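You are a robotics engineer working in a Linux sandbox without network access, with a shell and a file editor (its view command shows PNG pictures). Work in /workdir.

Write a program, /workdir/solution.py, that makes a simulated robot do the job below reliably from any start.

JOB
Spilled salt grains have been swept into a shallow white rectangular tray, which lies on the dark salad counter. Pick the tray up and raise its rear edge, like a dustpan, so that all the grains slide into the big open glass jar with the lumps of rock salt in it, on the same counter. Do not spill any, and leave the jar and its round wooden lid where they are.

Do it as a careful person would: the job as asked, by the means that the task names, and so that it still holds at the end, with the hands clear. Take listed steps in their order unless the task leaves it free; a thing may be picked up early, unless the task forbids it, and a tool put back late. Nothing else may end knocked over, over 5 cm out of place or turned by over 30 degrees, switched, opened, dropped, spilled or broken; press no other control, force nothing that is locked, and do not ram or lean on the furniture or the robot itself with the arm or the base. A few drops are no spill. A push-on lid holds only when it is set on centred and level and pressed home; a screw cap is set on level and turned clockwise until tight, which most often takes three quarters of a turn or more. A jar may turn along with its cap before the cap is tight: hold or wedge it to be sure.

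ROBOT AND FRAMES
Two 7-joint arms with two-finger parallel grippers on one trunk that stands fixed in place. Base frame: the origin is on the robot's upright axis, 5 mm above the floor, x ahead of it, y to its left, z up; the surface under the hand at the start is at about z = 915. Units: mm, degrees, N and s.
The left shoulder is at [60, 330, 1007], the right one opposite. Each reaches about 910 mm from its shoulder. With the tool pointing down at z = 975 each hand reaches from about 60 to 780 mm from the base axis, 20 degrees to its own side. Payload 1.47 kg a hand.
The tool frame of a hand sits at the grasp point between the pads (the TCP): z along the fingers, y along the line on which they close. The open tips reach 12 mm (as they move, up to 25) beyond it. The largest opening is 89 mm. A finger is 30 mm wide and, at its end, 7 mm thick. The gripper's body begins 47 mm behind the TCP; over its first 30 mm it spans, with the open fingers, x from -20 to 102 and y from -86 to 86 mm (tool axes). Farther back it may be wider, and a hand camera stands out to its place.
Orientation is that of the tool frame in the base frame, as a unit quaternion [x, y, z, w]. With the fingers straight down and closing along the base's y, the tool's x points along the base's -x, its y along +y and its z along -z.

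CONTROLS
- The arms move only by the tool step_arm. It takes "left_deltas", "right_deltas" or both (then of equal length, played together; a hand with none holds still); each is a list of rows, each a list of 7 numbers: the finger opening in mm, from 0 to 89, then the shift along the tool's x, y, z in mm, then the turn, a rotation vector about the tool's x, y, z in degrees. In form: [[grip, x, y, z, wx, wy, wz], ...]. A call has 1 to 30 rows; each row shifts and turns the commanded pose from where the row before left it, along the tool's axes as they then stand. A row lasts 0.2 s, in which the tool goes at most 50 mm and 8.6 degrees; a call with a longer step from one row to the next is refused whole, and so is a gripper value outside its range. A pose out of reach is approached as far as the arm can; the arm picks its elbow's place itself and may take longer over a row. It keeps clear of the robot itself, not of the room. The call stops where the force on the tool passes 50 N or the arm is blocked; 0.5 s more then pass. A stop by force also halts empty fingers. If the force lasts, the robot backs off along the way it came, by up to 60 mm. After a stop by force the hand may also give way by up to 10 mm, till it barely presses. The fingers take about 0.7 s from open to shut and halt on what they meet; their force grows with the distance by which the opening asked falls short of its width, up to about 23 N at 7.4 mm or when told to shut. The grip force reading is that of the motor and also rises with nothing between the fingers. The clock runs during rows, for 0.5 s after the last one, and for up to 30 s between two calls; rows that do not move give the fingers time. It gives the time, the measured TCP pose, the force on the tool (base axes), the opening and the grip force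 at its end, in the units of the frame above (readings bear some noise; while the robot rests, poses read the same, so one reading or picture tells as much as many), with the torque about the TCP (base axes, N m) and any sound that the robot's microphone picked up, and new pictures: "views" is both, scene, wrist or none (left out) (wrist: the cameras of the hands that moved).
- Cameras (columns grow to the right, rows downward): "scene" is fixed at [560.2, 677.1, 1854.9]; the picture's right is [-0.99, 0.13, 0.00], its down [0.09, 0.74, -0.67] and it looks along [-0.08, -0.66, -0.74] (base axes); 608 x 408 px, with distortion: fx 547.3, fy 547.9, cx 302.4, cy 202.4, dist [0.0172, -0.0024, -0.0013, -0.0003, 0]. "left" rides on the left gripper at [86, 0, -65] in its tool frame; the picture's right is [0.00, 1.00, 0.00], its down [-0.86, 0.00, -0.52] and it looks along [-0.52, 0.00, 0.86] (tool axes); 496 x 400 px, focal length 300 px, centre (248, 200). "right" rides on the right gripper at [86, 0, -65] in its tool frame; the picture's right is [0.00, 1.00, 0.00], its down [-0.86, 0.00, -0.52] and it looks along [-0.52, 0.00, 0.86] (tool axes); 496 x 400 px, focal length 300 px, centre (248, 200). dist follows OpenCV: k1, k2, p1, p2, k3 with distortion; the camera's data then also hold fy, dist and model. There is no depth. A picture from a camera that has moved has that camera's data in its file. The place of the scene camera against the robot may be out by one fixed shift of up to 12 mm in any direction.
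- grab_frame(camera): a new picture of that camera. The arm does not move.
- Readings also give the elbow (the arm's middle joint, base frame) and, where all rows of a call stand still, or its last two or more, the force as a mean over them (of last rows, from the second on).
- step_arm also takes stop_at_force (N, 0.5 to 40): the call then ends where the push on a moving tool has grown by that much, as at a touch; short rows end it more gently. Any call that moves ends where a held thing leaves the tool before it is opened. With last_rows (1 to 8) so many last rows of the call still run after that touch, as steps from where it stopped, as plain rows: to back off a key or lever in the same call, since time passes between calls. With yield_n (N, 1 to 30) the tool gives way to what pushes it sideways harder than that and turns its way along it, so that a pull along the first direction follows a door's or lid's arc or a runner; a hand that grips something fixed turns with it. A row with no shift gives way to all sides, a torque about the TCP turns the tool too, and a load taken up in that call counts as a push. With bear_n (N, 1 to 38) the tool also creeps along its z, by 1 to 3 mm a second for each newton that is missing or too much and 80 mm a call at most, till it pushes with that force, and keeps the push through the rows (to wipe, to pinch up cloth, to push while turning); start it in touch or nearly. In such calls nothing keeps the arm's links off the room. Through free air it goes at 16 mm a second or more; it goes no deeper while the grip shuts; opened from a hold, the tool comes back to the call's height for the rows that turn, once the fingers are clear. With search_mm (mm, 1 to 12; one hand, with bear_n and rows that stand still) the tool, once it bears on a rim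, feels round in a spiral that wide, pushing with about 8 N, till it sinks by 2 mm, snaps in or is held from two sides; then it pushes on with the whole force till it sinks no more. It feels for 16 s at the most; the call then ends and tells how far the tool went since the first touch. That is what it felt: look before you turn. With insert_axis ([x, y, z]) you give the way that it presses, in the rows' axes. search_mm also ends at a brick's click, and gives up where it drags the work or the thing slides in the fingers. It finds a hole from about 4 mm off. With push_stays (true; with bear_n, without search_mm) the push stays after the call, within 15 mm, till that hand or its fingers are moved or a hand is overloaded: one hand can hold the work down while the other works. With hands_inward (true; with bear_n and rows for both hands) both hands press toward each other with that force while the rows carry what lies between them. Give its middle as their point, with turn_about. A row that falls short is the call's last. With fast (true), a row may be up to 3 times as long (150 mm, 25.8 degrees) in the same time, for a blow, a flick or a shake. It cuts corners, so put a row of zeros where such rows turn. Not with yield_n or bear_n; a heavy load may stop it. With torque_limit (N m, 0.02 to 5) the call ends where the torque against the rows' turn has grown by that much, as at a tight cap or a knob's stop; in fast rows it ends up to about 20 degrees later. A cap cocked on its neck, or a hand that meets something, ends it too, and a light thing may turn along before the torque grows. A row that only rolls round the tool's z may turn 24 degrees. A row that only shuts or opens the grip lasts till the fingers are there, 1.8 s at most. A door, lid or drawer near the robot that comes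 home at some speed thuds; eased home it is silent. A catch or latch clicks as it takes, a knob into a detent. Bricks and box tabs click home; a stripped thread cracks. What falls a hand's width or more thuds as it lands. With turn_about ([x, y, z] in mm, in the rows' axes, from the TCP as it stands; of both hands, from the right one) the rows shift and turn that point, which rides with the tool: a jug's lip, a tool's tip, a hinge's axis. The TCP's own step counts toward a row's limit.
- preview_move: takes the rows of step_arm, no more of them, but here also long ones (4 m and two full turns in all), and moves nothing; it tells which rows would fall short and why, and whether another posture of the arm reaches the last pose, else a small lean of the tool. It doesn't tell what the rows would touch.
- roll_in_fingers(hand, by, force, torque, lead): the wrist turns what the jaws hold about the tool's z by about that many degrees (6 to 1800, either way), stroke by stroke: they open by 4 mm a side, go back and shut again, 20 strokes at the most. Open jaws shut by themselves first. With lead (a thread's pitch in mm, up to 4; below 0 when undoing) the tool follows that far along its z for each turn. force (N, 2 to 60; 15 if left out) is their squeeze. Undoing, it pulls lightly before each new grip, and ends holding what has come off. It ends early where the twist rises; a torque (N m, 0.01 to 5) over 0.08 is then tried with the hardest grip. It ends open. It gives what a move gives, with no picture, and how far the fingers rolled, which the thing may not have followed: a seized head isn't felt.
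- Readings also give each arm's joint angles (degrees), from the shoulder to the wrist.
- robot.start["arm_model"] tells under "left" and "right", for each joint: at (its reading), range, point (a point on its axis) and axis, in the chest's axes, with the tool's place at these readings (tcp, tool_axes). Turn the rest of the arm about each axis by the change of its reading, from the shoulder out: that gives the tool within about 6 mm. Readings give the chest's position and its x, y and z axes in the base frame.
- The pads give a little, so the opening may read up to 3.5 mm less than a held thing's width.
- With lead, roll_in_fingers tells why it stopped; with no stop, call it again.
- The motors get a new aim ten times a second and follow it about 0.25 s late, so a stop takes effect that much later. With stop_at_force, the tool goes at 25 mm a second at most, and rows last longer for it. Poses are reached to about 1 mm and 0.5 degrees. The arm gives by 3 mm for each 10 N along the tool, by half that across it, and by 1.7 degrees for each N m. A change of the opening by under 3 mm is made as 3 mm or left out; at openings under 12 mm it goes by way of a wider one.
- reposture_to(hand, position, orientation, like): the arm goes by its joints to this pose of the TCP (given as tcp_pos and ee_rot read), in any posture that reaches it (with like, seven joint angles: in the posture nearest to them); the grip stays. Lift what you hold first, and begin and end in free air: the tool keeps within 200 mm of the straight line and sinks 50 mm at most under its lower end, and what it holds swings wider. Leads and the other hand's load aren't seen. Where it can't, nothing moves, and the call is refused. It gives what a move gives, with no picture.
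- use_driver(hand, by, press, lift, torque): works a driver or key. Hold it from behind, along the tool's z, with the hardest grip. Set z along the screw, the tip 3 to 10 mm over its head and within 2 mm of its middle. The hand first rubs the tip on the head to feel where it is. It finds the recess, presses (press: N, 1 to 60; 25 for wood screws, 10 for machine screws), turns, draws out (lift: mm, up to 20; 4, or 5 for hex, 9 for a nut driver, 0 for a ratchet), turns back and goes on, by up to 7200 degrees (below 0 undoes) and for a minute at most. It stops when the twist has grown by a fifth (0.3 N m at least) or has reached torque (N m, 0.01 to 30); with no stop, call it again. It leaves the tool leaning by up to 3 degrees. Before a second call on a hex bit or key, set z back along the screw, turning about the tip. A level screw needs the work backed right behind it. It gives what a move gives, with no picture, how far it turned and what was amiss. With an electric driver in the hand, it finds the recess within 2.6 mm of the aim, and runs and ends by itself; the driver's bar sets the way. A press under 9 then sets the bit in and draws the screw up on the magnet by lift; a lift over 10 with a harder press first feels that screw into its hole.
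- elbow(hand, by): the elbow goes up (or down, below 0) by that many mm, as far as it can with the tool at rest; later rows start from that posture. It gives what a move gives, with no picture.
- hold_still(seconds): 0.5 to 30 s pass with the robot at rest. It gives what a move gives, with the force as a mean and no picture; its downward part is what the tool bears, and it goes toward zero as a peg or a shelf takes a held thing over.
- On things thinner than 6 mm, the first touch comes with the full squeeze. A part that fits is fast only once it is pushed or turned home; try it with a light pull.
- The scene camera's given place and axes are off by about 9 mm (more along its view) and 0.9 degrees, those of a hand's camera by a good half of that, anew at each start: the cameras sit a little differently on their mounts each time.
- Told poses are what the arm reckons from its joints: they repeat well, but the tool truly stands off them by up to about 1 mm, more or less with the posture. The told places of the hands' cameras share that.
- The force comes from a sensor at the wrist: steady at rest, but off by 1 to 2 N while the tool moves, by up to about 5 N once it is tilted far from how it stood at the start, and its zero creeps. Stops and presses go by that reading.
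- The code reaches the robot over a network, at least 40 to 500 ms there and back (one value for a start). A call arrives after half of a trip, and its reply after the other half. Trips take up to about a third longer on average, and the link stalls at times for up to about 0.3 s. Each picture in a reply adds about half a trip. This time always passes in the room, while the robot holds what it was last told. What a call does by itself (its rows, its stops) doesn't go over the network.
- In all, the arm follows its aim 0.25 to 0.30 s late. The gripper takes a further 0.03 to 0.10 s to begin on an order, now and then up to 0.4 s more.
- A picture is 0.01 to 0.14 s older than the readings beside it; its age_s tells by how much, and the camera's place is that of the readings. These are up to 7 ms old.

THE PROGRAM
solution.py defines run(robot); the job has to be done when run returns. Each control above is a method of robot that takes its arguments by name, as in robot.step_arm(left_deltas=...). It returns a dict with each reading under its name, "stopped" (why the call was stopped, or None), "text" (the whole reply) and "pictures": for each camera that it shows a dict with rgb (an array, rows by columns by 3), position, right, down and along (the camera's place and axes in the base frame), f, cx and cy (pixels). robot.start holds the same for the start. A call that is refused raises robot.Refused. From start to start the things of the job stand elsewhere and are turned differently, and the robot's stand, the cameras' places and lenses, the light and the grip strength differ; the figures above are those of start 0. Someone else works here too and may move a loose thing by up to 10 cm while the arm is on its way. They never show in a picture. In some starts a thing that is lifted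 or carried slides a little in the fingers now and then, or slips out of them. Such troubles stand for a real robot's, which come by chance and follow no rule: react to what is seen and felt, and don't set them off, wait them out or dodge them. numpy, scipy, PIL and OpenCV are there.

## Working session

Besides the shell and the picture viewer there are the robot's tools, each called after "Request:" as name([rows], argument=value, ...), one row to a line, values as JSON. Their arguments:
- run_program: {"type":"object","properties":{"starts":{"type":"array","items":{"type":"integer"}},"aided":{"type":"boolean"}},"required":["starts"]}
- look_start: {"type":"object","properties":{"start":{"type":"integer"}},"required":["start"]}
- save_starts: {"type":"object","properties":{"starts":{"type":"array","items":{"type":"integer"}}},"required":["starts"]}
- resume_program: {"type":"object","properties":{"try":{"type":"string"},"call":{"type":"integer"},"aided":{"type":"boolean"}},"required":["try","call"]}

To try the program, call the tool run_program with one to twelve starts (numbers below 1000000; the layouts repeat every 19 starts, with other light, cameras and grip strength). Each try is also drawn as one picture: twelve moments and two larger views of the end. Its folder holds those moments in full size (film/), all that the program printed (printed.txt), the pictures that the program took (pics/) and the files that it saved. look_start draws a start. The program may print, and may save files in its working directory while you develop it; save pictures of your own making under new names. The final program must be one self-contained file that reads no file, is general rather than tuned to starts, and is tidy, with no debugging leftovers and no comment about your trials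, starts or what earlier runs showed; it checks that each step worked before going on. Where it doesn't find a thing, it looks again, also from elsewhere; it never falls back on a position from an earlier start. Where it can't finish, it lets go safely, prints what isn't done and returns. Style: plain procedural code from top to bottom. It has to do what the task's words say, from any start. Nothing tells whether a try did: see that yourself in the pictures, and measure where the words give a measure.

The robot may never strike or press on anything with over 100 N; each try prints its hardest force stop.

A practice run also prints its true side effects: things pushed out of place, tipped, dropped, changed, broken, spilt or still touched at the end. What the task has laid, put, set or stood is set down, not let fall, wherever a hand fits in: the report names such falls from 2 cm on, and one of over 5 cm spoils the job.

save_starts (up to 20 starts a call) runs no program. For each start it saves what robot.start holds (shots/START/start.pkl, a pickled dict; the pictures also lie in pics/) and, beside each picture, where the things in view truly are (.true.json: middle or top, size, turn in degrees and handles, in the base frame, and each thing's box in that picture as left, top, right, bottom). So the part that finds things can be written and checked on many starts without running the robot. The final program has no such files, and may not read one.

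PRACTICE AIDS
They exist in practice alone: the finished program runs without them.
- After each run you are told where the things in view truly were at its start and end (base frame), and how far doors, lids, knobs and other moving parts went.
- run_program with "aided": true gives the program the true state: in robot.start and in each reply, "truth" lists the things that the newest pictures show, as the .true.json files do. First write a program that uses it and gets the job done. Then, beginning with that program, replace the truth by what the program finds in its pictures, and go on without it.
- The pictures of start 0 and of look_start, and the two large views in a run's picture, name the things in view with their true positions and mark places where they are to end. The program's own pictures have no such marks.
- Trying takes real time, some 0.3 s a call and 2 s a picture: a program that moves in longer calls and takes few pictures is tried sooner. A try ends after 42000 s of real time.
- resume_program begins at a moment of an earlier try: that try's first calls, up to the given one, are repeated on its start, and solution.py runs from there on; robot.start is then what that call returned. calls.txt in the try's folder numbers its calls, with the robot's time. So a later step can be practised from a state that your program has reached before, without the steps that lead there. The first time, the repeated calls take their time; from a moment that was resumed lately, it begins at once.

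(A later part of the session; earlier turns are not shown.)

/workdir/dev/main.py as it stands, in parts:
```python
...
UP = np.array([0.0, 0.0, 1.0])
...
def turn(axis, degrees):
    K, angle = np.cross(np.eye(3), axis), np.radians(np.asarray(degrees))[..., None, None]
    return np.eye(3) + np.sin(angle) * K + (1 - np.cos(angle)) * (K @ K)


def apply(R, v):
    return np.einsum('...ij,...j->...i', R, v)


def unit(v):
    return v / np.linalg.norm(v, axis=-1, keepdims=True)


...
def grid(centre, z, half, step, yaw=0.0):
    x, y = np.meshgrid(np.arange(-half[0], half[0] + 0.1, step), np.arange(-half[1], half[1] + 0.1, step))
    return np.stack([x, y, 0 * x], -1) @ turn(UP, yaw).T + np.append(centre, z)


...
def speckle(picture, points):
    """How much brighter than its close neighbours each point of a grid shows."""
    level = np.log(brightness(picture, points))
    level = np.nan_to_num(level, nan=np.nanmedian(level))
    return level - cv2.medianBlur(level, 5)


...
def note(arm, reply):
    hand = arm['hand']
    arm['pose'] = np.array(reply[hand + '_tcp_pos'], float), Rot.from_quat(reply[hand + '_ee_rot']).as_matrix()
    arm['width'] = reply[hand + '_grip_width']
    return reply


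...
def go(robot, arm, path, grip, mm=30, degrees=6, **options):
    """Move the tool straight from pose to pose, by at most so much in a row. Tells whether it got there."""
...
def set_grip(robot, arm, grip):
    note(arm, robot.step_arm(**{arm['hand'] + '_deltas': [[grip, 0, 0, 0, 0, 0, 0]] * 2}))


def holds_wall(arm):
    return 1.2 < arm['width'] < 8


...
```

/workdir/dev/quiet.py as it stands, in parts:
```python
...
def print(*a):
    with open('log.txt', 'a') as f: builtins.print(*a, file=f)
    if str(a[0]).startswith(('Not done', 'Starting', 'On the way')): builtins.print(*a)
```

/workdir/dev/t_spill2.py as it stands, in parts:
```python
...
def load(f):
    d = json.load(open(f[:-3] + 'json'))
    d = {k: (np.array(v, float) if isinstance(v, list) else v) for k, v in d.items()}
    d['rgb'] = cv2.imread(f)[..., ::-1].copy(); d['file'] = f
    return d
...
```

View /workdir/dev/v.png

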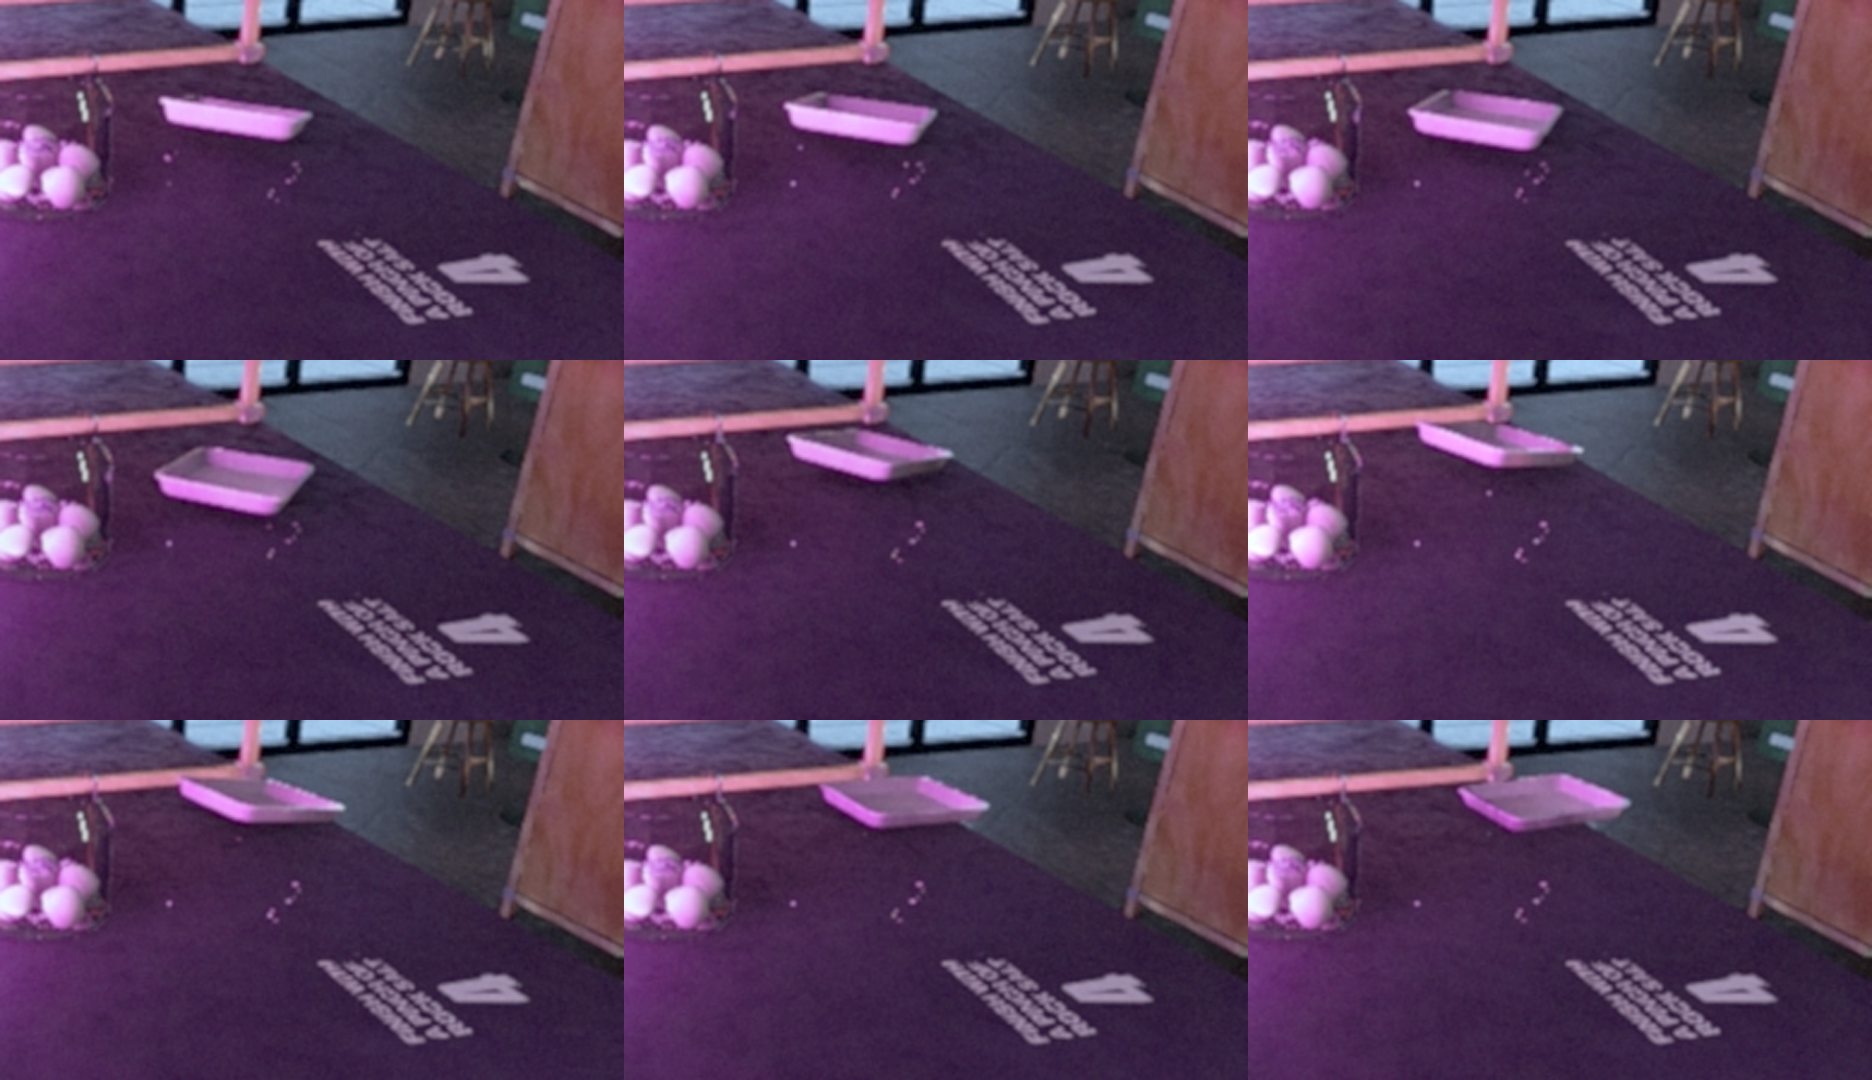

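```bash
cd /workdir && cat > dev/t_slides.py <<'EOF'
import pickle,glob,numpy as np,os
from scipy.spatial.transform import Rotation as Rot
for d in sorted(glob.glob('runs/*')):
    if not os.path.exists(d+'/pics.pkl'): continue
    log=open(d+'/log.txt').read() if os.path.exists(d+'/log.txt') else open(d+'/printed.txt').read()
    try: P=pickle.load(open(d+'/pics.pkl','rb'))
    except Exception: continue
    for x in P:
        if len(x)==5 and x[0]=='shut' and x[3]:
            T=[t for t in x[3] if 'salad tray' in t['name']][0]
            p=np.array(x[4][x[1]+'_tcp_pos'])-T['centre']
            p=Rot.from_euler('z',-T['yaw'],degrees=True).apply(p)
            sl=[l.split('slide t')[1] for l in log.split('\n') if 'slide t' in l]
            import re
            print(d[5:],p[:2].round(),' | '.join(re.sub(r' +',' ',s).replace('. ',' ').replace('.]',']').replace('tilt','T') for s in sl)[:230])
            break
EOF
python3 dev/t_slides.py
```

```text
008_start19 [  1. -84.] 
008_start20 [-109.   17.] 
008_start24 [10. 84.] 
008_start28 [71. 85.] 
008_start34 [-110.   59.] 
008_start36 [-110.   60.] 
009_start20 [-108.   17.]  55.3 [-6 -0 5] T 2 2 h 272 w 3.1 |  63.8 [-9 -0 6] T 45 47 h 357 w 3.1 |  70.5 [-10 -2 4] T 73 75 h 384 w 2.8 |  94.8 [-9 1 6] T 3 0 h 58 w 3.1
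009_start24 [ 6. 85.]  53.7 [-1 0 3] T 2 1 h 92 w 2.6 |  58.4 [-4 1 10] T 8 2 h 272 w 3.3 |  63.5 [-9 2 19] T 24 15 h 286 w 3.3 |  74.6 [-8 0 16] T 82 75 h 382 w 2.6 |  85.2 [-7 -1 14] T 125 120 h 353 w 3.3 |  94.0 [-35 5 19] T 19 6 h 277 w 5.6 |  98.6
009_start28 [71. 84.]  58.9 [-49 16 37] T 0 0 h 92 w 0.0 |  88.7 [-47 15 36] T 1 1 h 92 w 3.7 |  89.8 [-57 18 47] T 0 0 h 106 w 0.0 |  139.7 [-5 -2 1] T 72 75 h 329 w 2.8 |  159.3 [-11 -0 2] T 5 6 h 269 w 2.8 |  163.5 [-14 -1 3] T 9 1 h 59 w 3.1 |  167
009_start34 [109.  57.] 
010_start24 [110.   6.]  68.9 [0 0 3] T 47 47 h 386 w 3.3 |  82.2 [-2 -0 2] T 101 104 h 395 w 2.6 |  99.3 [28 24 51] T 0 0 h 94 w 0.0
010_start38 [  2. -84.] 
010_start40 [ -9. -84.]  61.2 [-3 -0 9] T 4 3 h 244 w 2.7 |  66.5 [-4 0 13] T 18 15 h 324 w 3.2 |  78.7 [-5 -1 11] T 77 76 h 380 w 2.7 |  102.2 [-3 0 13] T 3 1 h 94 w 3.2
010_start41 [66. 84.]  88.4 [-6 -0 7] T 6 1 h 289 w 2.7 |  96.1 [-2 -0 2] T 1 1 h 34 w 2.7
010_start42 [110.  48.] 
010_start44 [-0. 84.]  95.3 [-1 0 -3] T 119 119 h 353 w 2.8
010_start45 [-7. 85.]  85.5 [ 2 -2 -1] T 104 104 h 367 w 2.8 |  98.7 [ 1 1 -0] T 2 2 h 242 w 2.8
010_start46 [110.  55.]  76.6 [-1 1 -3] T 103 104 h 352 w 2.8
010_start48 [109.  59.]  82.7 [ 1 2 -3] T 103 104 h 349 w 3.0 |  95.7 [ 0 -0 0] T 5 6 h 312 w 3.0
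010_start49 [-110.   -8.] 
010_start51 [111.  10.]  54.8 [-121 22 170] T 0 0 h 234 w 0.0 |  88.9 [-2 0 3] T 13 15 h 320 w 2.8 |  107.0 [-2 0 0] T 101 103 h 353 w 2.8 |  120.1 [-13 -0 7] T 11 1 h 293 w 2.8 |  123.1 [-15 -1 8] T 14 1 h 94 w 2.8
010_start55 [-111.   57.]  96.0 [ 1 -1 -3] T 119 120 h 330 w 2.9 |  105.8 [1 0 1] T 6 6 h 312 w 2.9
017_start60 [68. 85.]  106.0 [-21 9 40] T 0 0 h 79 w 0.0 |  147.5 [-4 1 2] T 2 3 h 309 w 2.7 |  165.8 [-7 -0 4] T 70 76 h 339 w 2.7 |  195.6 [-3 -0 1] T 1 1 h 34 w 2.7
017_start65 [110.  54.]  155.0 [-0 2 -3] T 75 75 h 365 w 2.8 |  174.7 [ 1 1 -0] T 6 6 h 312 w 2.8
017_start71 [-61. -85.]  100.9 [10 -7 44] T 0 0 h 76 w 0.0 |  137.4 [ 15 -14 59] T 0 0 h 93 w 0.0 |  183.7 [3 1 5] T 13 15 h 312 w 2.8 |  189.9 [7 0 9] T 41 46 h 339 w 2.8 |  197.4 [10 0 11] T 67 75 h 343 w 2.8 |  218.2 [17 1 12] T 11 6 h 306 w 2.8 |  22
017_start72 [-109.   60.]  173.8 [ 1 -1 -3] T 119 120 h 331 w 2.7 |  186.9 [0 0 0] T 0 0 h 92 w 2.7
018_start76 [ -1. -85.] 
018_start77 [-108.   12.]  79.9 [-1 -3 -2] T 103 104 h 378 w 2.8 |  93.0 [0 0 1] T 6 6 h 315 w 2.8
018_start78 [ -7. -85.] 
018_start79 [68. 85.] 
018_start80 [110.  47.]  56.9 [-4 -1 5] T 3 3 h 309 w 2.7 |  81.8 [-9 -0 4] T 112 120 h 336 w 2.7 |  90.8 [-16 -0 9] T 14 2 h 292 w 2.7 |  93.8 [-19 -1 14] T 19 0 h 93 w 2.7 |  99.1 [-6 -0 6] T 1 1 h 36 w 2.7
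018_start81 [110.   6.]  110.5 [-0 -0 -3] T 119 120 h 371 w 2.9
018_start82 [ 0. 84.] 
018_start83 [-7. 85.] 
018_start84 [109.  54.]  90.9 [ 1 1 -3] T 119 120 h 334 w 2.7
018_start85 [71. 85.] 
018_start86 [110.  59.]  79.4 [-4 2 -2] T 74 76 h 362 w 3.0 |  99.5 [-22 1 -1] T 12 6 h 314 w 3.0 |  109.3 [-10 1 -4] T 1 1 h 35 w 3.0
018_start87 [-110.   -7.]  80.6 [-1 1 -3] T 103 104 h 386 w 2.7 |  93.5 [-0 -1 -1] T 6 6 h 313 w 2.7
023_start1909 [70. 84.]  68.8 [-3 -1 2] T 2 2 h 309 w 2.8 |  89.0 [-3 -3 -0] T 72 75 h 335 w 2.8 |  109.5 [-7 -1 3] T 4 6 h 324 w 2.8 |  114.9 [-16 -1 9] T 15 1 h 93 w 2.8 |  120.3 [-2 -1 3] T 1 0 h 35 w 3.1
023_start88 [ 55. -84.] 
023_start89 [109.  58.]  58.3 [-22 -8 40] T 0 0 h 81 w 0.0 |  95.5 [-4 -0 4] T 3 2 h 312 w 3.2 |  104.9 [-14 -0 8] T 39 47 h 359 w 3.2 |  124.3 [-14 2 6] T 111 120 h 336 w 2.8 |  134.1 [-13 -0 8] T 10 2 h 329 w 2.8 |  141.2 [-21 3 13] T 0 0 h 56 w 0.0
023_start90 [-62. -85.]  51.3 [-14 12 56] T 0 1 h 90 w 0.0 |  121.5 [ 4 -0 2] T 4 6 h 339 w 2.9 |  125.5 [6 0 6] T 8 1 h 95 w 2.9 |  130.8 [2 0 1] T 1 0 h 32 w 3.2
023_start91 [-108.   60.]  59.6 [-4 -0 3] T 3 1 h 91 w 2.7 |  65.4 [-9 -0 5] T 5 2 h 310 w 2.7 |  90.5 [-15 -1 8] T 10 1 h 310 w 3.2 |  101.7 [-5 -0 6] T 0 1 h 37 w 3.2 |  138.7 [-38 8 47] T 0 1 h 92 w 0.0 |  169.6 [-42 12 45] T 0 1 h 92 w 0.0 |  228.2 [-0
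023_start92 [109. -58.]  63.8 [-3 0 2] T 13 15 h 319 w 3.0 |  75.9 [-3 -1 -1] T 73 75 h 362 w 3.0 |  82.6 [-10 -2 -2] T 98 104 h 349 w 3.0 |  95.5 [-13 -0 2] T 7 6 h 343 w 3.0 |  104.7 [-5 -1 -1] T 1 2 h 34 w 3.3
023_start93 [-110.   58.] 
023_start94 [-110.  -11.]  156.3 [ 2 -0 -3] T 103 104 h 381 w 2.8 |  169.6 [ 1 0 -0] T 6 6 h 348 w 2.8
024_start103 [109.  50.]  91.1 [-1 1 -2] T 103 103 h 357 w 2.8
024_start104 [67. 85.] 
024_start110 [-71. -85.] 
024_start112 [-110.   54.]  102.0 [ 0 -1 -3] T 103 104 h 351 w 2.9 |  116.5 [-1 -1 -0] T 6 6 h 324 w 2.9
032_start3800 [ -3. -84.]  68.5 [ 3 -1 5] T 46 46 h 365 w 2.8 |  76.1 [ 6 -1 8] T 75 75 h 382 w 2.8 |  96.0 [ 7 -1 12] T 6 6 h 341 w 2.8 |  100.7 [ 7 -1 20] T 2 1 h 91 w 3.2
032_start3806 [-2. 83.]  72.2 [-1 0 5] T 16 15 h 322 w 2.8 |  92.2 [-2 3 6] T 104 104 h 374 w 2.8 |  106.1 [-11 0 11] T 2 2 h 326 w 2.8
```

```bash
cd /workdir && cat > dev/t_strays.py <<'EOF'
import glob,cv2,numpy as np
def lv(f):
    g=np.log(cv2.imread(f).astype(np.float32)@np.float32([.4,.4,.2])+12)
    m=cv2.medianBlur(g,5)
    return g-m,m
out=[]
for d in sorted(glob.glob('runs/*')):
    fs=sorted(glob.glob(d+'/film/*.png'))
    if len(fs)<12 or not fs[0].endswith('_0s.png'): continue
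    L=[lv(f) for f in fs]
    s0,m0=L[0]
    flat0=cv2.dilate(m0,np.ones((9,9)))-cv2.erode(m0,np.ones((9,9)))<0.2
    votes=0
    for s,m in L[6:]:
        flat=cv2.dilate(m,np.ones((9,9)))-cv2.erode(m,np.ones((9,9)))<0.2
        votes=votes+cv2.dilate(((s>0.17)&(cv2.dilate(s0,np.ones((5,5)))<0.1)&flat&flat0).astype(np.uint8),np.ones((2,2)))
    n=cv2.connectedComponents((votes>=2).astype(np.uint8))[0]-1
    out.append('%s:%d'%(d[5:].replace('start',''),n))
print(' '.join(out))
EOF
python3 dev/t_strays.py
```

```text
011_51:2 012_51:5 014_114:0 014_115:3 014_116:1 014_117:5 014_118:12 014_119:0 014_120:2 014_121:1 014_122:2 014_123:1 015_124:1 015_125:1 015_126:3 015_127:2 015_128:0 015_129:1 015_130:0 015_131:1 015_132:2 016_129:1 017_60:1 017_65:0 017_71:2 017_72:0 018_76:1 018_77:2 018_78:4 018_79:1 018_80:1 018_81:0 018_82:1 018_83:2 018_84:0 018_85:4 018_86:6 018_87:3 019_1900:0 019_1901:1 019_1902:0 019_1903:1 019_1904:2 019_1905:1 019_1906:0 019_1907:2 019_1908:0 019_1909:2 020_1909:0 023_1909:0 023_88:2 023_89:1 023_90:2 023_91:2 023_92:2 023_93:4 023_94:2 024_103:1 024_104:0 024_110:4 024_112:4 025_112:3 031_3800:7 031_3801:2 031_3802:0 031_3803:0 031_3804:2 031_3805:2 031_3806:2 031_3807:1 031_3808:3 031_3809:1 032_3800:3 032_3806:2 033_3806:1
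```

```bash
cd /workdir && cat > solution.py <<'EOF'
import numpy as np
from scipy.spatial.transform import Rotation as Rot
def run(robot):
    s = robot.hold_still(seconds=0.5)
    for k in range(24):
        p, R = np.array(s['left_tcp_pos']), Rot.from_quat(s['left_ee_rot']).as_matrix()
        d = R.T @ [0, 0, 20 if k < 6 or k % 2 else -20]
        s = robot.step_arm(left_deltas=[[0, *d.tolist(), 0, 0, 0]] * 2, views='scene')
        p, R = np.array(s['left_tcp_pos']), Rot.from_quat(s['left_ee_rot']).as_matrix()
        T = [t for t in s['truth'] if 'tray' in t['name']][0]
        print(s['time_s'], T['tilt'], (R.T @ (T['centre'] - p)).round(), s['left_grip_width'], s['left_grip_force'])
EOF
```

```text
(no output)
```

Request:
resume_program(try="031_start3806", call=35, aided=true)

```text
start 3806: the program ran to its end; ended at 97 s after 25 calls; force stops 0; side effects: pan is still touched; picture: runs/037_start3806/film.png
truly, at the start (base frame, mm): shallow salad tray middle [670.0, 228.0, 927.0], turned 46.0 degrees; big salt jar middle [390.0, 162.0, 1001.0], turned 0.0 degrees; wooden jar lid middle [330.0, -426.0, 934.0], turned 91.0 degrees; rock salt lump middle [346.0, 190.0, 946.0], turned 99.0 degrees; rock salt lump middle [350.0, 127.0, 946.0], turned 150.0 degrees; rock salt lump middle [389.0, 163.0, 946.0], turned -111.0 degrees; rock salt lump middle [405.0, 214.0, 946.0], turned 50.0 degrees
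truly, at the end (base frame, mm): shallow salad tray middle [675.0, 229.0, 1210.0], turned 48.0 degrees; big salt jar middle [390.0, 162.0, 1001.0], turned 0.0 degrees; rock salt lump middle [442.0, 163.0, 946.0], turned 0.0 degrees; rock salt lump middle [405.0, 214.0, 946.0], turned 50.0 degrees; rock salt lump middle [389.0, 163.0, 946.0], turned -111.0 degrees; rock salt lump middle [403.0, 114.0, 946.0], turned -160.0 degrees; rock salt lump middle [346.0, 190.0, 946.0], turned 99.0 degrees; wooden jar lid middle [330.0, -426.0, 934.0], turned 91.0 degrees; rock salt lump middle [350.0, 127.0, 946.0], turned 150.0 degrees
62.4 22 [ 5. 63. 65.] 10.5 19.2
63.8 5 [ 3. 77. 39.] 2.8 24.7
65.2 5 [ 3. 77. 39.] 2.8 23.8
66.4 5 [ 3. 78. 40.] 2.8 24.3
67.6 5 [ 3. 78. 40.] 2.8 24.2
68.9 5 [ 3. 78. 39.] 2.8 23.9
70.3 5 [ 4. 77. 40.] 2.8 23.8
71.6 5 [ 3. 78. 39.] 2.8 23.4
73.7 5 [ 4. 77. 39.] 2.8 24.4
75.6 5 [ 3. 78. 39.] 2.8 24.2
77.6 7 [ 4. 77. 46.] 3.1 23.8
79.6 7 [ 3. 77. 46.] 3.1 24.3
81.6 7 [ 3. 78. 45.] 3.1 24.6
83.6 7 [ 4. 77. 46.] 3.1 24.8
84.9 7 [ 4. 77. 46.] 3.1 24.3
86.1 7 [ 3. 77. 45.] 3.1 24.8
87.3 7 [ 4. 77. 46.] 3.1 23.9
88.5 8 [ 4. 77. 51.] 3.1 24.7
89.8 8 [ 4. 76. 52.] 3.1 24.1
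91.0 8 [ 4. 77. 52.] 3.1 24.5
92.2 8 [ 4. 76. 53.] 3.1 24.0
93.5 8 [ 4. 76. 52.] 3.1 23.7
95.4 8 [ 4. 76. 53.] 3.1 24.2
96.7 8 [ 4. 76. 53.] 3.1 24.1
```

```bash
cd /workdir && cp dev/main.py solution.py; python3 - <<'EOF'
import cv2,numpy as np,glob
fs=sorted(glob.glob('runs/037_start3806/pics/*_scene.png'))
print(len(fs))
ims=[cv2.resize((255*(cv2.imread(f)[140:408,330:608]/255.)**0.8).astype(np.uint8),None,fx=2.2,fy=2.2,interpolation=cv2.INTER_CUBIC) for f in [fs[i] for i in (-24,-23,-15,-14,-8,-1)]]
cv2.imwrite('dev/v.png',np.vstack([np.hstack(ims[k:k+3]) for k in (0,3)]))
EOF
```

```text
24
```

View /workdir/dev/v.png

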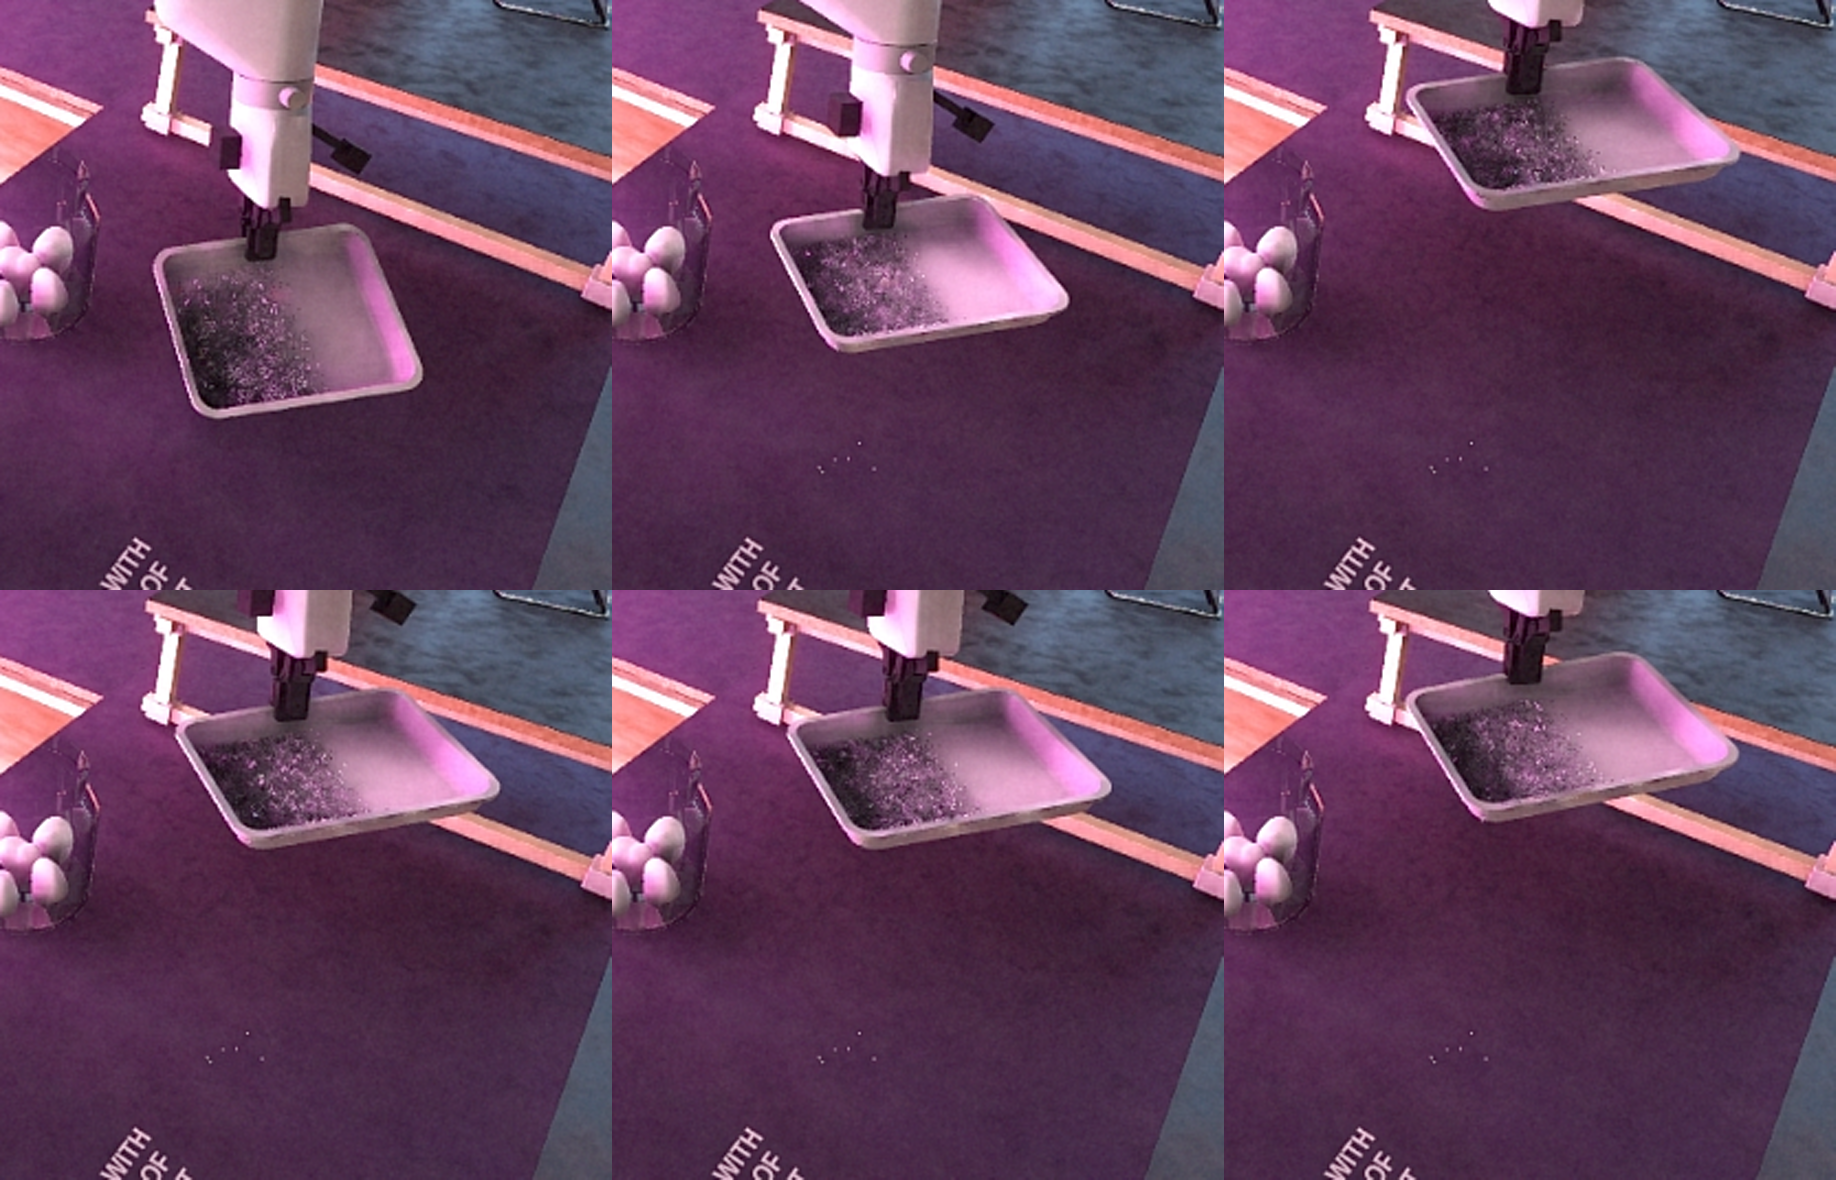

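```bash
cd /workdir && cat > dev/x_tilt.py <<'EOF'


def run(robot):
    s = robot.start
    arm = dict(hand='left'); note(arm, s)
    p, R = arm['pose']
    c = p + R @ [2, 77, 33]
    ahead = unit((c - p) * (1 - UP))
    T = turn(np.cross(ahead, UP), BETA)
    def state(tag):
        r = robot.grab_frame(camera='scene'); robot.grab_frame(camera='right')
        t = [t for t in r['truth'] if 'tray' in t['name']][0]
        p, R = arm['pose']
        print(tag, t['tilt'], (R.T @ (t['centre'] - p)).round(), arm['width'], end=' | ')
    go(robot, arm, [(c + 60 * UP + T @ (p - c), T @ R)], 0, 10, 4); state('lift')
    for h in (260, 200, 260, 200, 260, 200, 260):
        go(robot, arm, [(c + h * UP + T @ (p - c), T @ R)], 0, 12 if h > 200 else 3, 4); state(h)
EOF
(cat dev/main.py; echo "BETA = 11"; cat dev/x_tilt.py) > solution.py
```

```text
(no output)
```

Request:
resume_program(try="031_start3806", call=32, aided=true)

```text
start 3806: the program ran to its end; ended at 88 s after 24 calls; force stops 0; side effects: pan is still touched; picture: runs/038_start3806/film.png
truly, at the start (base frame, mm): shallow salad tray middle [670.0, 228.0, 927.0], turned 46.0 degrees; big salt jar middle [390.0, 162.0, 1001.0], turned 0.0 degrees; wooden jar lid middle [330.0, -426.0, 934.0], turned 91.0 degrees; rock salt lump middle [346.0, 190.0, 946.0], turned 99.0 degrees; rock salt lump middle [350.0, 127.0, 946.0], turned 150.0 degrees; rock salt lump middle [389.0, 163.0, 946.0], turned -111.0 degrees; rock salt lump middle [405.0, 214.0, 946.0], turned 50.0 degrees
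truly, at the end (base frame, mm): shallow salad tray middle [673.0, 227.0, 1182.0], turned 48.0 degrees; big salt jar middle [390.0, 162.0, 1001.0], turned 0.0 degrees; rock salt lump middle [442.0, 163.0, 946.0], turned 0.0 degrees; rock salt lump middle [405.0, 214.0, 946.0], turned 50.0 degrees; rock salt lump middle [389.0, 163.0, 946.0], turned -111.0 degrees; rock salt lump middle [403.0, 114.0, 946.0], turned -160.0 degrees; rock salt lump middle [346.0, 190.0, 946.0], turned 99.0 degrees; rock salt lump middle [350.0, 127.0, 946.0], turned 150.0 degrees; wooden jar lid middle [330.0, -426.0, 934.0], turned 91.0 degrees
lift 11 [ 3. 77. 32.] 2.8 | 260 12 [ 3. 77. 40.] 2.8 | 200 12 [ 3. 77. 40.] 2.8 | 260 12 [ 3. 78. 39.] 2.8 | 200 12 [ 3. 77. 39.] 2.8 | 260 12 [ 3. 78. 39.] 2.8 | 200 12 [ 3. 77. 39.] 2.8 | 260 12 [ 3. 77. 39.] 2.8 |
```

Request:
resume_program(try="031_start3800", call=32, aided=true)

```text
start 3800: the program ran to its end; ended at 83 s after 24 calls; force stops 0; side effects: pan is still touched; picture: runs/039_start3800/film.png
truly, at the start (base frame, mm): shallow salad tray middle [765.0, 84.0, 929.0], turned -127.0 degrees; big salt jar middle [428.0, 95.0, 1002.0], turned 174.0 degrees; rock salt lump middle [375.0, 100.0, 948.0], turned 174.0 degrees; rock salt lump middle [418.0, 146.0, 948.0], turned 14.0 degrees; rock salt lump middle [406.0, 46.0, 948.0], turned -136.0 degrees; rock salt lump middle [428.0, 95.0, 948.0], turned 64.0 degrees
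truly, at the end (base frame, mm): shallow salad tray middle [766.0, 81.0, 1180.0], turned -130.0 degrees; big salt jar middle [428.0, 95.0, 1002.0], turned 174.0 degrees; rock salt lump middle [474.0, 120.0, 948.0], turned -36.0 degrees; rock salt lump middle [467.0, 59.0, 948.0], turned -86.0 degrees; rock salt lump middle [428.0, 95.0, 948.0], turned 64.0 degrees; rock salt lump middle [418.0, 146.0, 948.0], turned 14.0 degrees; rock salt lump middle [406.0, 46.0, 948.0], turned -136.0 degrees; rock salt lump middle [375.0, 100.0, 948.0], turned 174.0 degrees
lift 11 [-2. 78. 32.] 2.8 | 260 13 [-4. 79. 40.] 2.8 | 200 13 [-4. 79. 43.] 2.8 | 260 12 [-4. 79. 42.] 2.8 | 200 12 [-3. 78. 43.] 2.8 | 260 12 [-4. 78. 43.] 2.8 | 200 12 [-4. 78. 43.] 2.8 | 260 12 [-3. 78. 43.] 2.8 |
```

```bash
cd /workdir && (cat dev/main.py; echo "BETA = 0"; cat dev/x_tilt.py) > solution.py
```

```text
(no output)
```

Request:
resume_program(try="031_start3806", call=32, aided=true)

```text
start 3806: the program ran to its end; ended at 89 s after 24 calls; force stops 0; side effects: pan is still touched; picture: runs/040_start3806/film.png
truly, at the start (base frame, mm): shallow salad tray middle [670.0, 228.0, 927.0], turned 46.0 degrees; big salt jar middle [390.0, 162.0, 1001.0], turned 0.0 degrees; wooden jar lid middle [330.0, -426.0, 934.0], turned 91.0 degrees; rock salt lump middle [346.0, 190.0, 946.0], turned 99.0 degrees; rock salt lump middle [350.0, 127.0, 946.0], turned 150.0 degrees; rock salt lump middle [389.0, 163.0, 946.0], turned -111.0 degrees; rock salt lump middle [405.0, 214.0, 946.0], turned 50.0 degrees
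truly, at the end (base frame, mm): shallow salad tray middle [671.0, 227.0, 1186.0], turned 46.0 degrees; big salt jar middle [390.0, 162.0, 1001.0], turned 0.0 degrees; rock salt lump middle [442.0, 163.0, 946.0], turned 0.0 degrees; rock salt lump middle [405.0, 214.0, 946.0], turned 50.0 degrees; rock salt lump middle [389.0, 163.0, 946.0], turned -111.0 degrees; rock salt lump middle [403.0, 114.0, 946.0], turned -160.0 degrees; rock salt lump middle [346.0, 190.0, 946.0], turned 99.0 degrees; rock salt lump middle [350.0, 127.0, 946.0], turned 150.0 degrees; wooden jar lid middle [330.0, -426.0, 934.0], turned 91.0 degrees
lift 0 [ 2. 77. 33.] 2.8 | 260 0 [ 2. 77. 32.] 2.8 | 200 1 [ 1. 78. 34.] 2.8 | 260 1 [ 2. 78. 33.] 2.8 | 200 0 [ 2. 77. 32.] 2.8 | 260 0 [ 2. 78. 32.] 2.8 | 200 1 [ 2. 77. 35.] 2.8 | 260 1 [ 2. 77. 34.] 2.8 |
```

Request:
resume_program(try="031_start3800", call=32, aided=true)

```text
start 3800: the program ran to its end; ended at 69 s after 24 calls; force stops 0; side effects: none; picture: runs/041_start3800/film.png
truly, at the start (base frame, mm): shallow salad tray middle [765.0, 84.0, 929.0], turned -127.0 degrees; big salt jar middle [428.0, 95.0, 1002.0], turned 174.0 degrees; rock salt lump middle [375.0, 100.0, 948.0], turned 174.0 degrees; rock salt lump middle [418.0, 146.0, 948.0], turned 14.0 degrees; rock salt lump middle [406.0, 46.0, 948.0], turned -136.0 degrees; rock salt lump middle [428.0, 95.0, 948.0], turned 64.0 degrees
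truly, at the end (base frame, mm): shallow salad tray middle [767.0, 81.0, 929.0], turned -127.0 degrees; big salt jar middle [428.0, 95.0, 1002.0], turned 174.0 degrees; rock salt lump middle [474.0, 120.0, 948.0], turned -36.0 degrees; rock salt lump middle [467.0, 59.0, 948.0], turned -86.0 degrees; rock salt lump middle [428.0, 95.0, 948.0], turned 64.0 degrees; rock salt lump middle [418.0, 146.0, 948.0], turned 14.0 degrees; rock salt lump middle [406.0, 46.0, 948.0], turned -136.0 degrees; rock salt lump middle [375.0, 100.0, 948.0], turned 174.0 degrees
lift 0 [-3. 69. 93.] 0.0 | 260 0 [ -3.  38. 229.] 0.0 | 200 0 [ -3.  38. 228.] 0.0 | 260 0 [ -3.  38. 228.] 0.0 | 200 0 [ -2.  41. 228.] 0.0 | 260 0 [ -2.  40. 228.] 0.0 | 200 0 [ -2.  40. 228.] 0.0 | 260 0 [ -3.  39. 228.] 0.0 |
```

```bash
cd /workdir && cat > dev/x_soak.py <<'EOF'


def run(robot):
    arm = dict(hand='left'); note(arm, robot.start)
    def truth():
        r = robot.grab_frame(camera='scene')
        return [t for t in r['truth'] if 'tray' in t['name']][0], r['pictures']['scene']
    t, pic = truth()
    p, R = arm['pose']; H = turn(UP, t['yaw'])
    gp, gR = H.T @ (p - t['centre']), H.T @ R
    home, yaw0 = np.array(t['centre']), t['yaw']
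    ahead = unit((home - p) * (1 - UP))
    area = grid((home + 215 * ahead)[:2], home[2] - 14, (95, 130), 1.5, np.degrees(np.arctan2(ahead[1], ahead[0])))
    count = lambda pic: int((speckle(pic, area) > 0.15).sum())
    n = count(pic)
    for cycle in range(CYCLES):
        beta = BETAS[cycle % len(BETAS)]
        T = turn(np.cross(ahead, UP), beta)
        pose = lambda h, d: (home + h * UP + d * ahead + T @ H @ gp, T @ H @ gR)
        ok = go(robot, arm, [pose(60, 0)], 0, 10, 4) and holds_wall(arm)
        ok = ok and go(robot, arm, [pose(150, 110), pose(260, 110)], 0, 20, 4) and holds_wall(arm)
        for k in range(3):
            ok = ok and go(robot, arm, [pose(150, 110), pose(260, 110)], 0, 14, 4) and holds_wall(arm)
        t, pic = truth()
        p, R = arm['pose']
        slid = (R.T @ (t['centre'] - p) + gR.T @ gp).round().astype(int)
        if ok: go(robot, arm, [pose(60, 0), (home + 30 * UP + H @ gp, H @ gR)], 0, 30); go(robot, arm, [(home + H @ gp, H @ gR)], 0, 4, stop_at_force=12)
        set_grip(robot, arm, 14); set_grip(robot, arm, 40)
        t, pic = truth()
        m = count(pic)
        print(f"b{beta} {'slid %d,%d' % (slid[0], slid[2]) if ok else 'LOST'} +{m - n}", end=' | '); n = m
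        if t['tilt'] > 1: print('ROCKS'); break
        H1 = turn(UP, t['yaw']); p, R = np.array(t['centre']) + H1 @ gp, H1 @ gR
        go(robot, arm, [(p - 45 * R[:, 2], R)] * (not ok) + [(p - 7 * R[:, 2], R)], 40, 15)
        set_grip(robot, arm, 14); go(robot, arm, [(p, R)], 14); set_grip(robot, arm, 0)
EOF
(cat dev/main.py; echo "BETAS = (0, 11); CYCLES = 24"; cat dev/x_soak.py) > solution.py
```

```text
(no output)
```

Request:
resume_program(try="031_start3806", call=32, aided=true)

```text
start 3806: the program ran to its end; ended at 102 s after 22 calls; force stops 0; side effects: none; picture: runs/042_start3806/film.png
truly, at the start (base frame, mm): shallow salad tray middle [670.0, 228.0, 927.0], turned 46.0 degrees; big salt jar middle [390.0, 162.0, 1001.0], turned 0.0 degrees; wooden jar lid middle [330.0, -426.0, 934.0], turned 91.0 degrees; rock salt lump middle [346.0, 190.0, 946.0], turned 99.0 degrees; rock salt lump middle [350.0, 127.0, 946.0], turned 150.0 degrees; rock salt lump middle [389.0, 163.0, 946.0], turned -111.0 degrees; rock salt lump middle [405.0, 214.0, 946.0], turned 50.0 degrees
truly, at the end (base frame, mm): shallow salad tray middle [695.0, 245.0, 946.0], turned 47.0 degrees; big salt jar middle [390.0, 162.0, 1001.0], turned 0.0 degrees; rock salt lump middle [442.0, 163.0, 946.0], turned 0.0 degrees; rock salt lump middle [405.0, 214.0, 946.0], turned 50.0 degrees; rock salt lump middle [389.0, 163.0, 946.0], turned -111.0 degrees; rock salt lump middle [403.0, 114.0, 946.0], turned -160.0 degrees; rock salt lump middle [346.0, 190.0, 946.0], turned 99.0 degrees; rock salt lump middle [350.0, 127.0, 946.0], turned 150.0 degrees; wooden jar lid middle [330.0, -426.0, 934.0], turned 91.0 degrees
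b0 LOST +317 | b11 slid 1,9 +-298 | ROCKS
```

```bash
cd /workdir && cat runs/042_start3806/calls.txt | tail -23 | tr '\n' ';'; python3 - <<'EOF'
import cv2,numpy as np,glob
fs=sorted(glob.glob('runs/042_start3806/pics/*_scene.png'))
print(len(fs))
ims=[cv2.resize((255*(cv2.imread(f)[140:408,330:608]/255.)**0.8).astype(np.uint8),None,fx=1.7,fy=1.7,interpolation=cv2.INTER_CUBIC) for f in fs[-4:]]
cv2.imwrite('dev/v.png',np.hstack(ims))
EOF
```

```text
32 57.3 s step_arm;33 57.5 s grab_frame;34 59.7 s step_arm;35 63.4 s step_arm;36 63.6 s grab_frame;37 65.1 s step_arm;38 66.7 s step_arm;39 66.8 s grab_frame;40 70.9 s step_arm;41 72.4 s step_arm;42 73.5 s step_arm;43 74.8 s step_arm;44 78.0 s step_arm;45 81.5 s step_arm;46 85.4 s step_arm;47 89.5 s step_arm;48 93.4 s step_arm;49 93.6 s grab_frame;50 96.5 s step_arm;51 99.1 s step_arm;52 100.4 s step_arm;53 101.8 s step_arm;54 102.0 s grab_frame;5
```

View /workdir/dev/v.png

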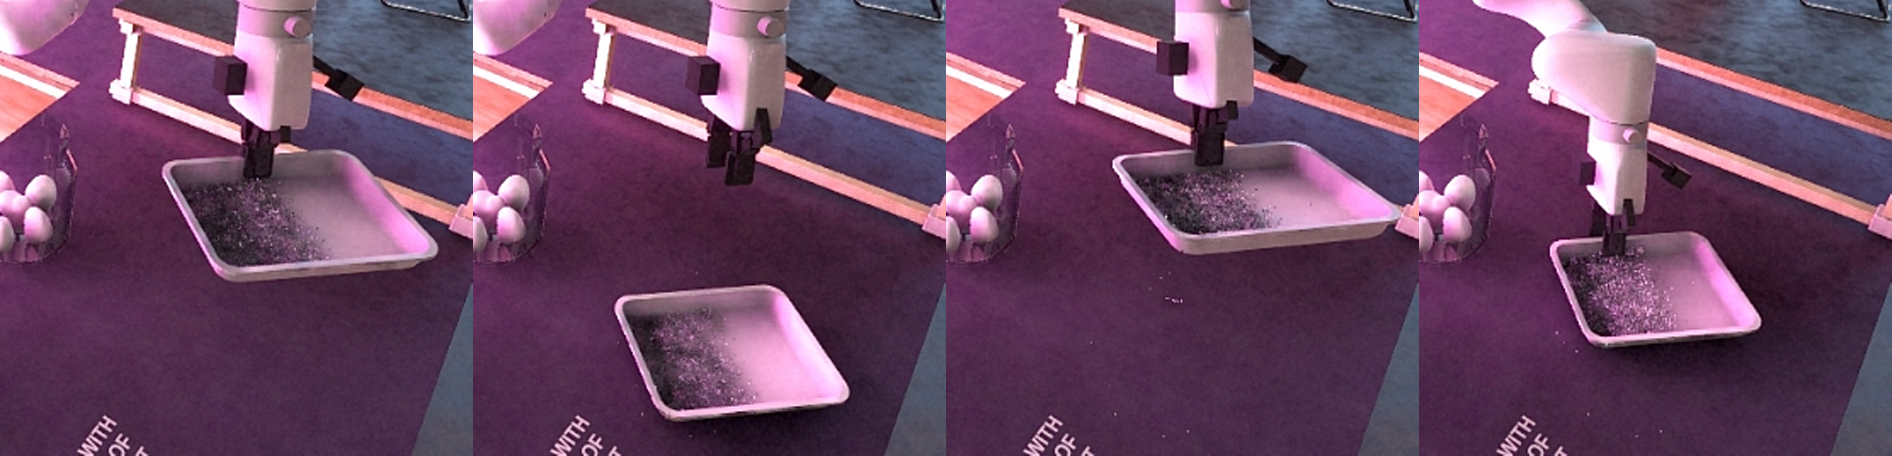

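```bash
cd /workdir && python3 - <<'EOF'
s=open('dev/x_soak.py').read()
s=s.replace("""        ok = go(robot, arm, [pose(60, 0)], 0, 10, 4) and holds_wall(arm)
        ok = ok and go(robot, arm, [pose(150, 110), pose(260, 110)], 0, 20, 4) and holds_wall(arm)
        for k in range(3):
            ok = ok and go(robot, arm, [pose(150, 110), pose(260, 110)], 0, 14, 4) and holds_wall(arm)
""","""        for leg, mm in [([pose(60, 0)], 10), ([pose(90, 70), pose(220, 70)], 20)] + [([pose(120, 70), pose(220, 70)], 14)] * 3:
            go(robot, arm, leg, 0, mm, 4)
            ok = arm['width'] > 1.2
            if arm['width'] > 4: print('w', arm['width'], end=' ')
            if not ok: break
""").replace("home + 215 * ahead)[:2], home[2] - 14, (95, 130)","home + 195 * ahead)[:2], home[2] - 14, (85, 130)")
s=s.replace("""        t, pic = truth()
        p, R = arm['pose']
        slid""","""        t, pic = truth()
        m = count(pic)
        p, R = arm['pose']
        slid""").replace("""        m = count(pic)
        print(f""","""        print(f""")
open('dev/x_soak.py','w').write(s)
EOF
(cat dev/main.py; echo "BETAS = (11, 0); CYCLES = 24"; cat dev/x_soak.py) > solution.py
```

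```text
(no output)
```

Request:
resume_program(try="031_start3806", call=32, aided=true)

```text
start 3806: the program ran to its end; ended at 515 s after 249 calls; force stops 0; side effects: none; picture: runs/043_start3806/film.png
truly, at the start (base frame, mm): shallow salad tray middle [670.0, 228.0, 927.0], turned 46.0 degrees; big salt jar middle [390.0, 162.0, 1001.0], turned 0.0 degrees; wooden jar lid middle [330.0, -426.0, 934.0], turned 91.0 degrees; rock salt lump middle [346.0, 190.0, 946.0], turned 99.0 degrees; rock salt lump middle [350.0, 127.0, 946.0], turned 150.0 degrees; rock salt lump middle [389.0, 163.0, 946.0], turned -111.0 degrees; rock salt lump middle [405.0, 214.0, 946.0], turned 50.0 degrees
truly, at the end (base frame, mm): shallow salad tray middle [672.0, 228.0, 928.0], turned 47.0 degrees; big salt jar middle [390.0, 162.0, 1001.0], turned 0.0 degrees; rock salt lump middle [442.0, 163.0, 946.0], turned 0.0 degrees; rock salt lump middle [405.0, 214.0, 946.0], turned 50.0 degrees; rock salt lump middle [389.0, 163.0, 946.0], turned -111.0 degrees; rock salt lump middle [403.0, 114.0, 946.0], turned -160.0 degrees; rock salt lump middle [346.0, 190.0, 946.0], turned 99.0 degrees; rock salt lump middle [350.0, 127.0, 946.0], turned 150.0 degrees; wooden jar lid middle [330.0, -426.0, 934.0], turned 91.0 degrees
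b11 slid 1,7 +-6 | b0 slid 1,0 +0 | b11 LOST +23 | b0 LOST +-8 | b11 slid 1,5 +-15 | b0 LOST +14 | b11 slid -1,3 +-14 | b0 slid 0,8 +0 | b11 slid 0,-1 +0 | b0 LOST +11 | b11 slid 1,12 +-11 | b0 slid 0,-1 +0 | b11 LOST +62 | b0 slid 2,28 +-62 | b11 slid 1,6 +0 | b0 slid 0,1 +0 | b11 slid 1,6 +0 | w 8.4 b0 LOST +157 | b11 slid 0,0 +-138 | ROCKS
```

```bash
cd /workdir; python3 - <<'EOF'
import cv2,numpy as np,glob
fs=sorted(glob.glob('runs/043_start3806/pics/*_scene.png'))[-38:][::2]
ims=[cv2.resize((255*(cv2.imread(f)[170:408,350:608]/255.)**0.8).astype(np.uint8),None,fx=1.45,fy=1.45,interpolation=cv2.INTER_CUBIC) for f in fs]
for k,im in enumerate(ims): cv2.putText(im,'%d b%d'%(k,(11,0)[k%2]),(4,16),0,0.55,(0,255,255),1)
ims+=[0*ims[0]]
cv2.imwrite('dev/v.png',np.vstack([np.hstack(ims[k:k+5]) for k in range(0,20,5)]))
EOF
```

```text
(no output)
```

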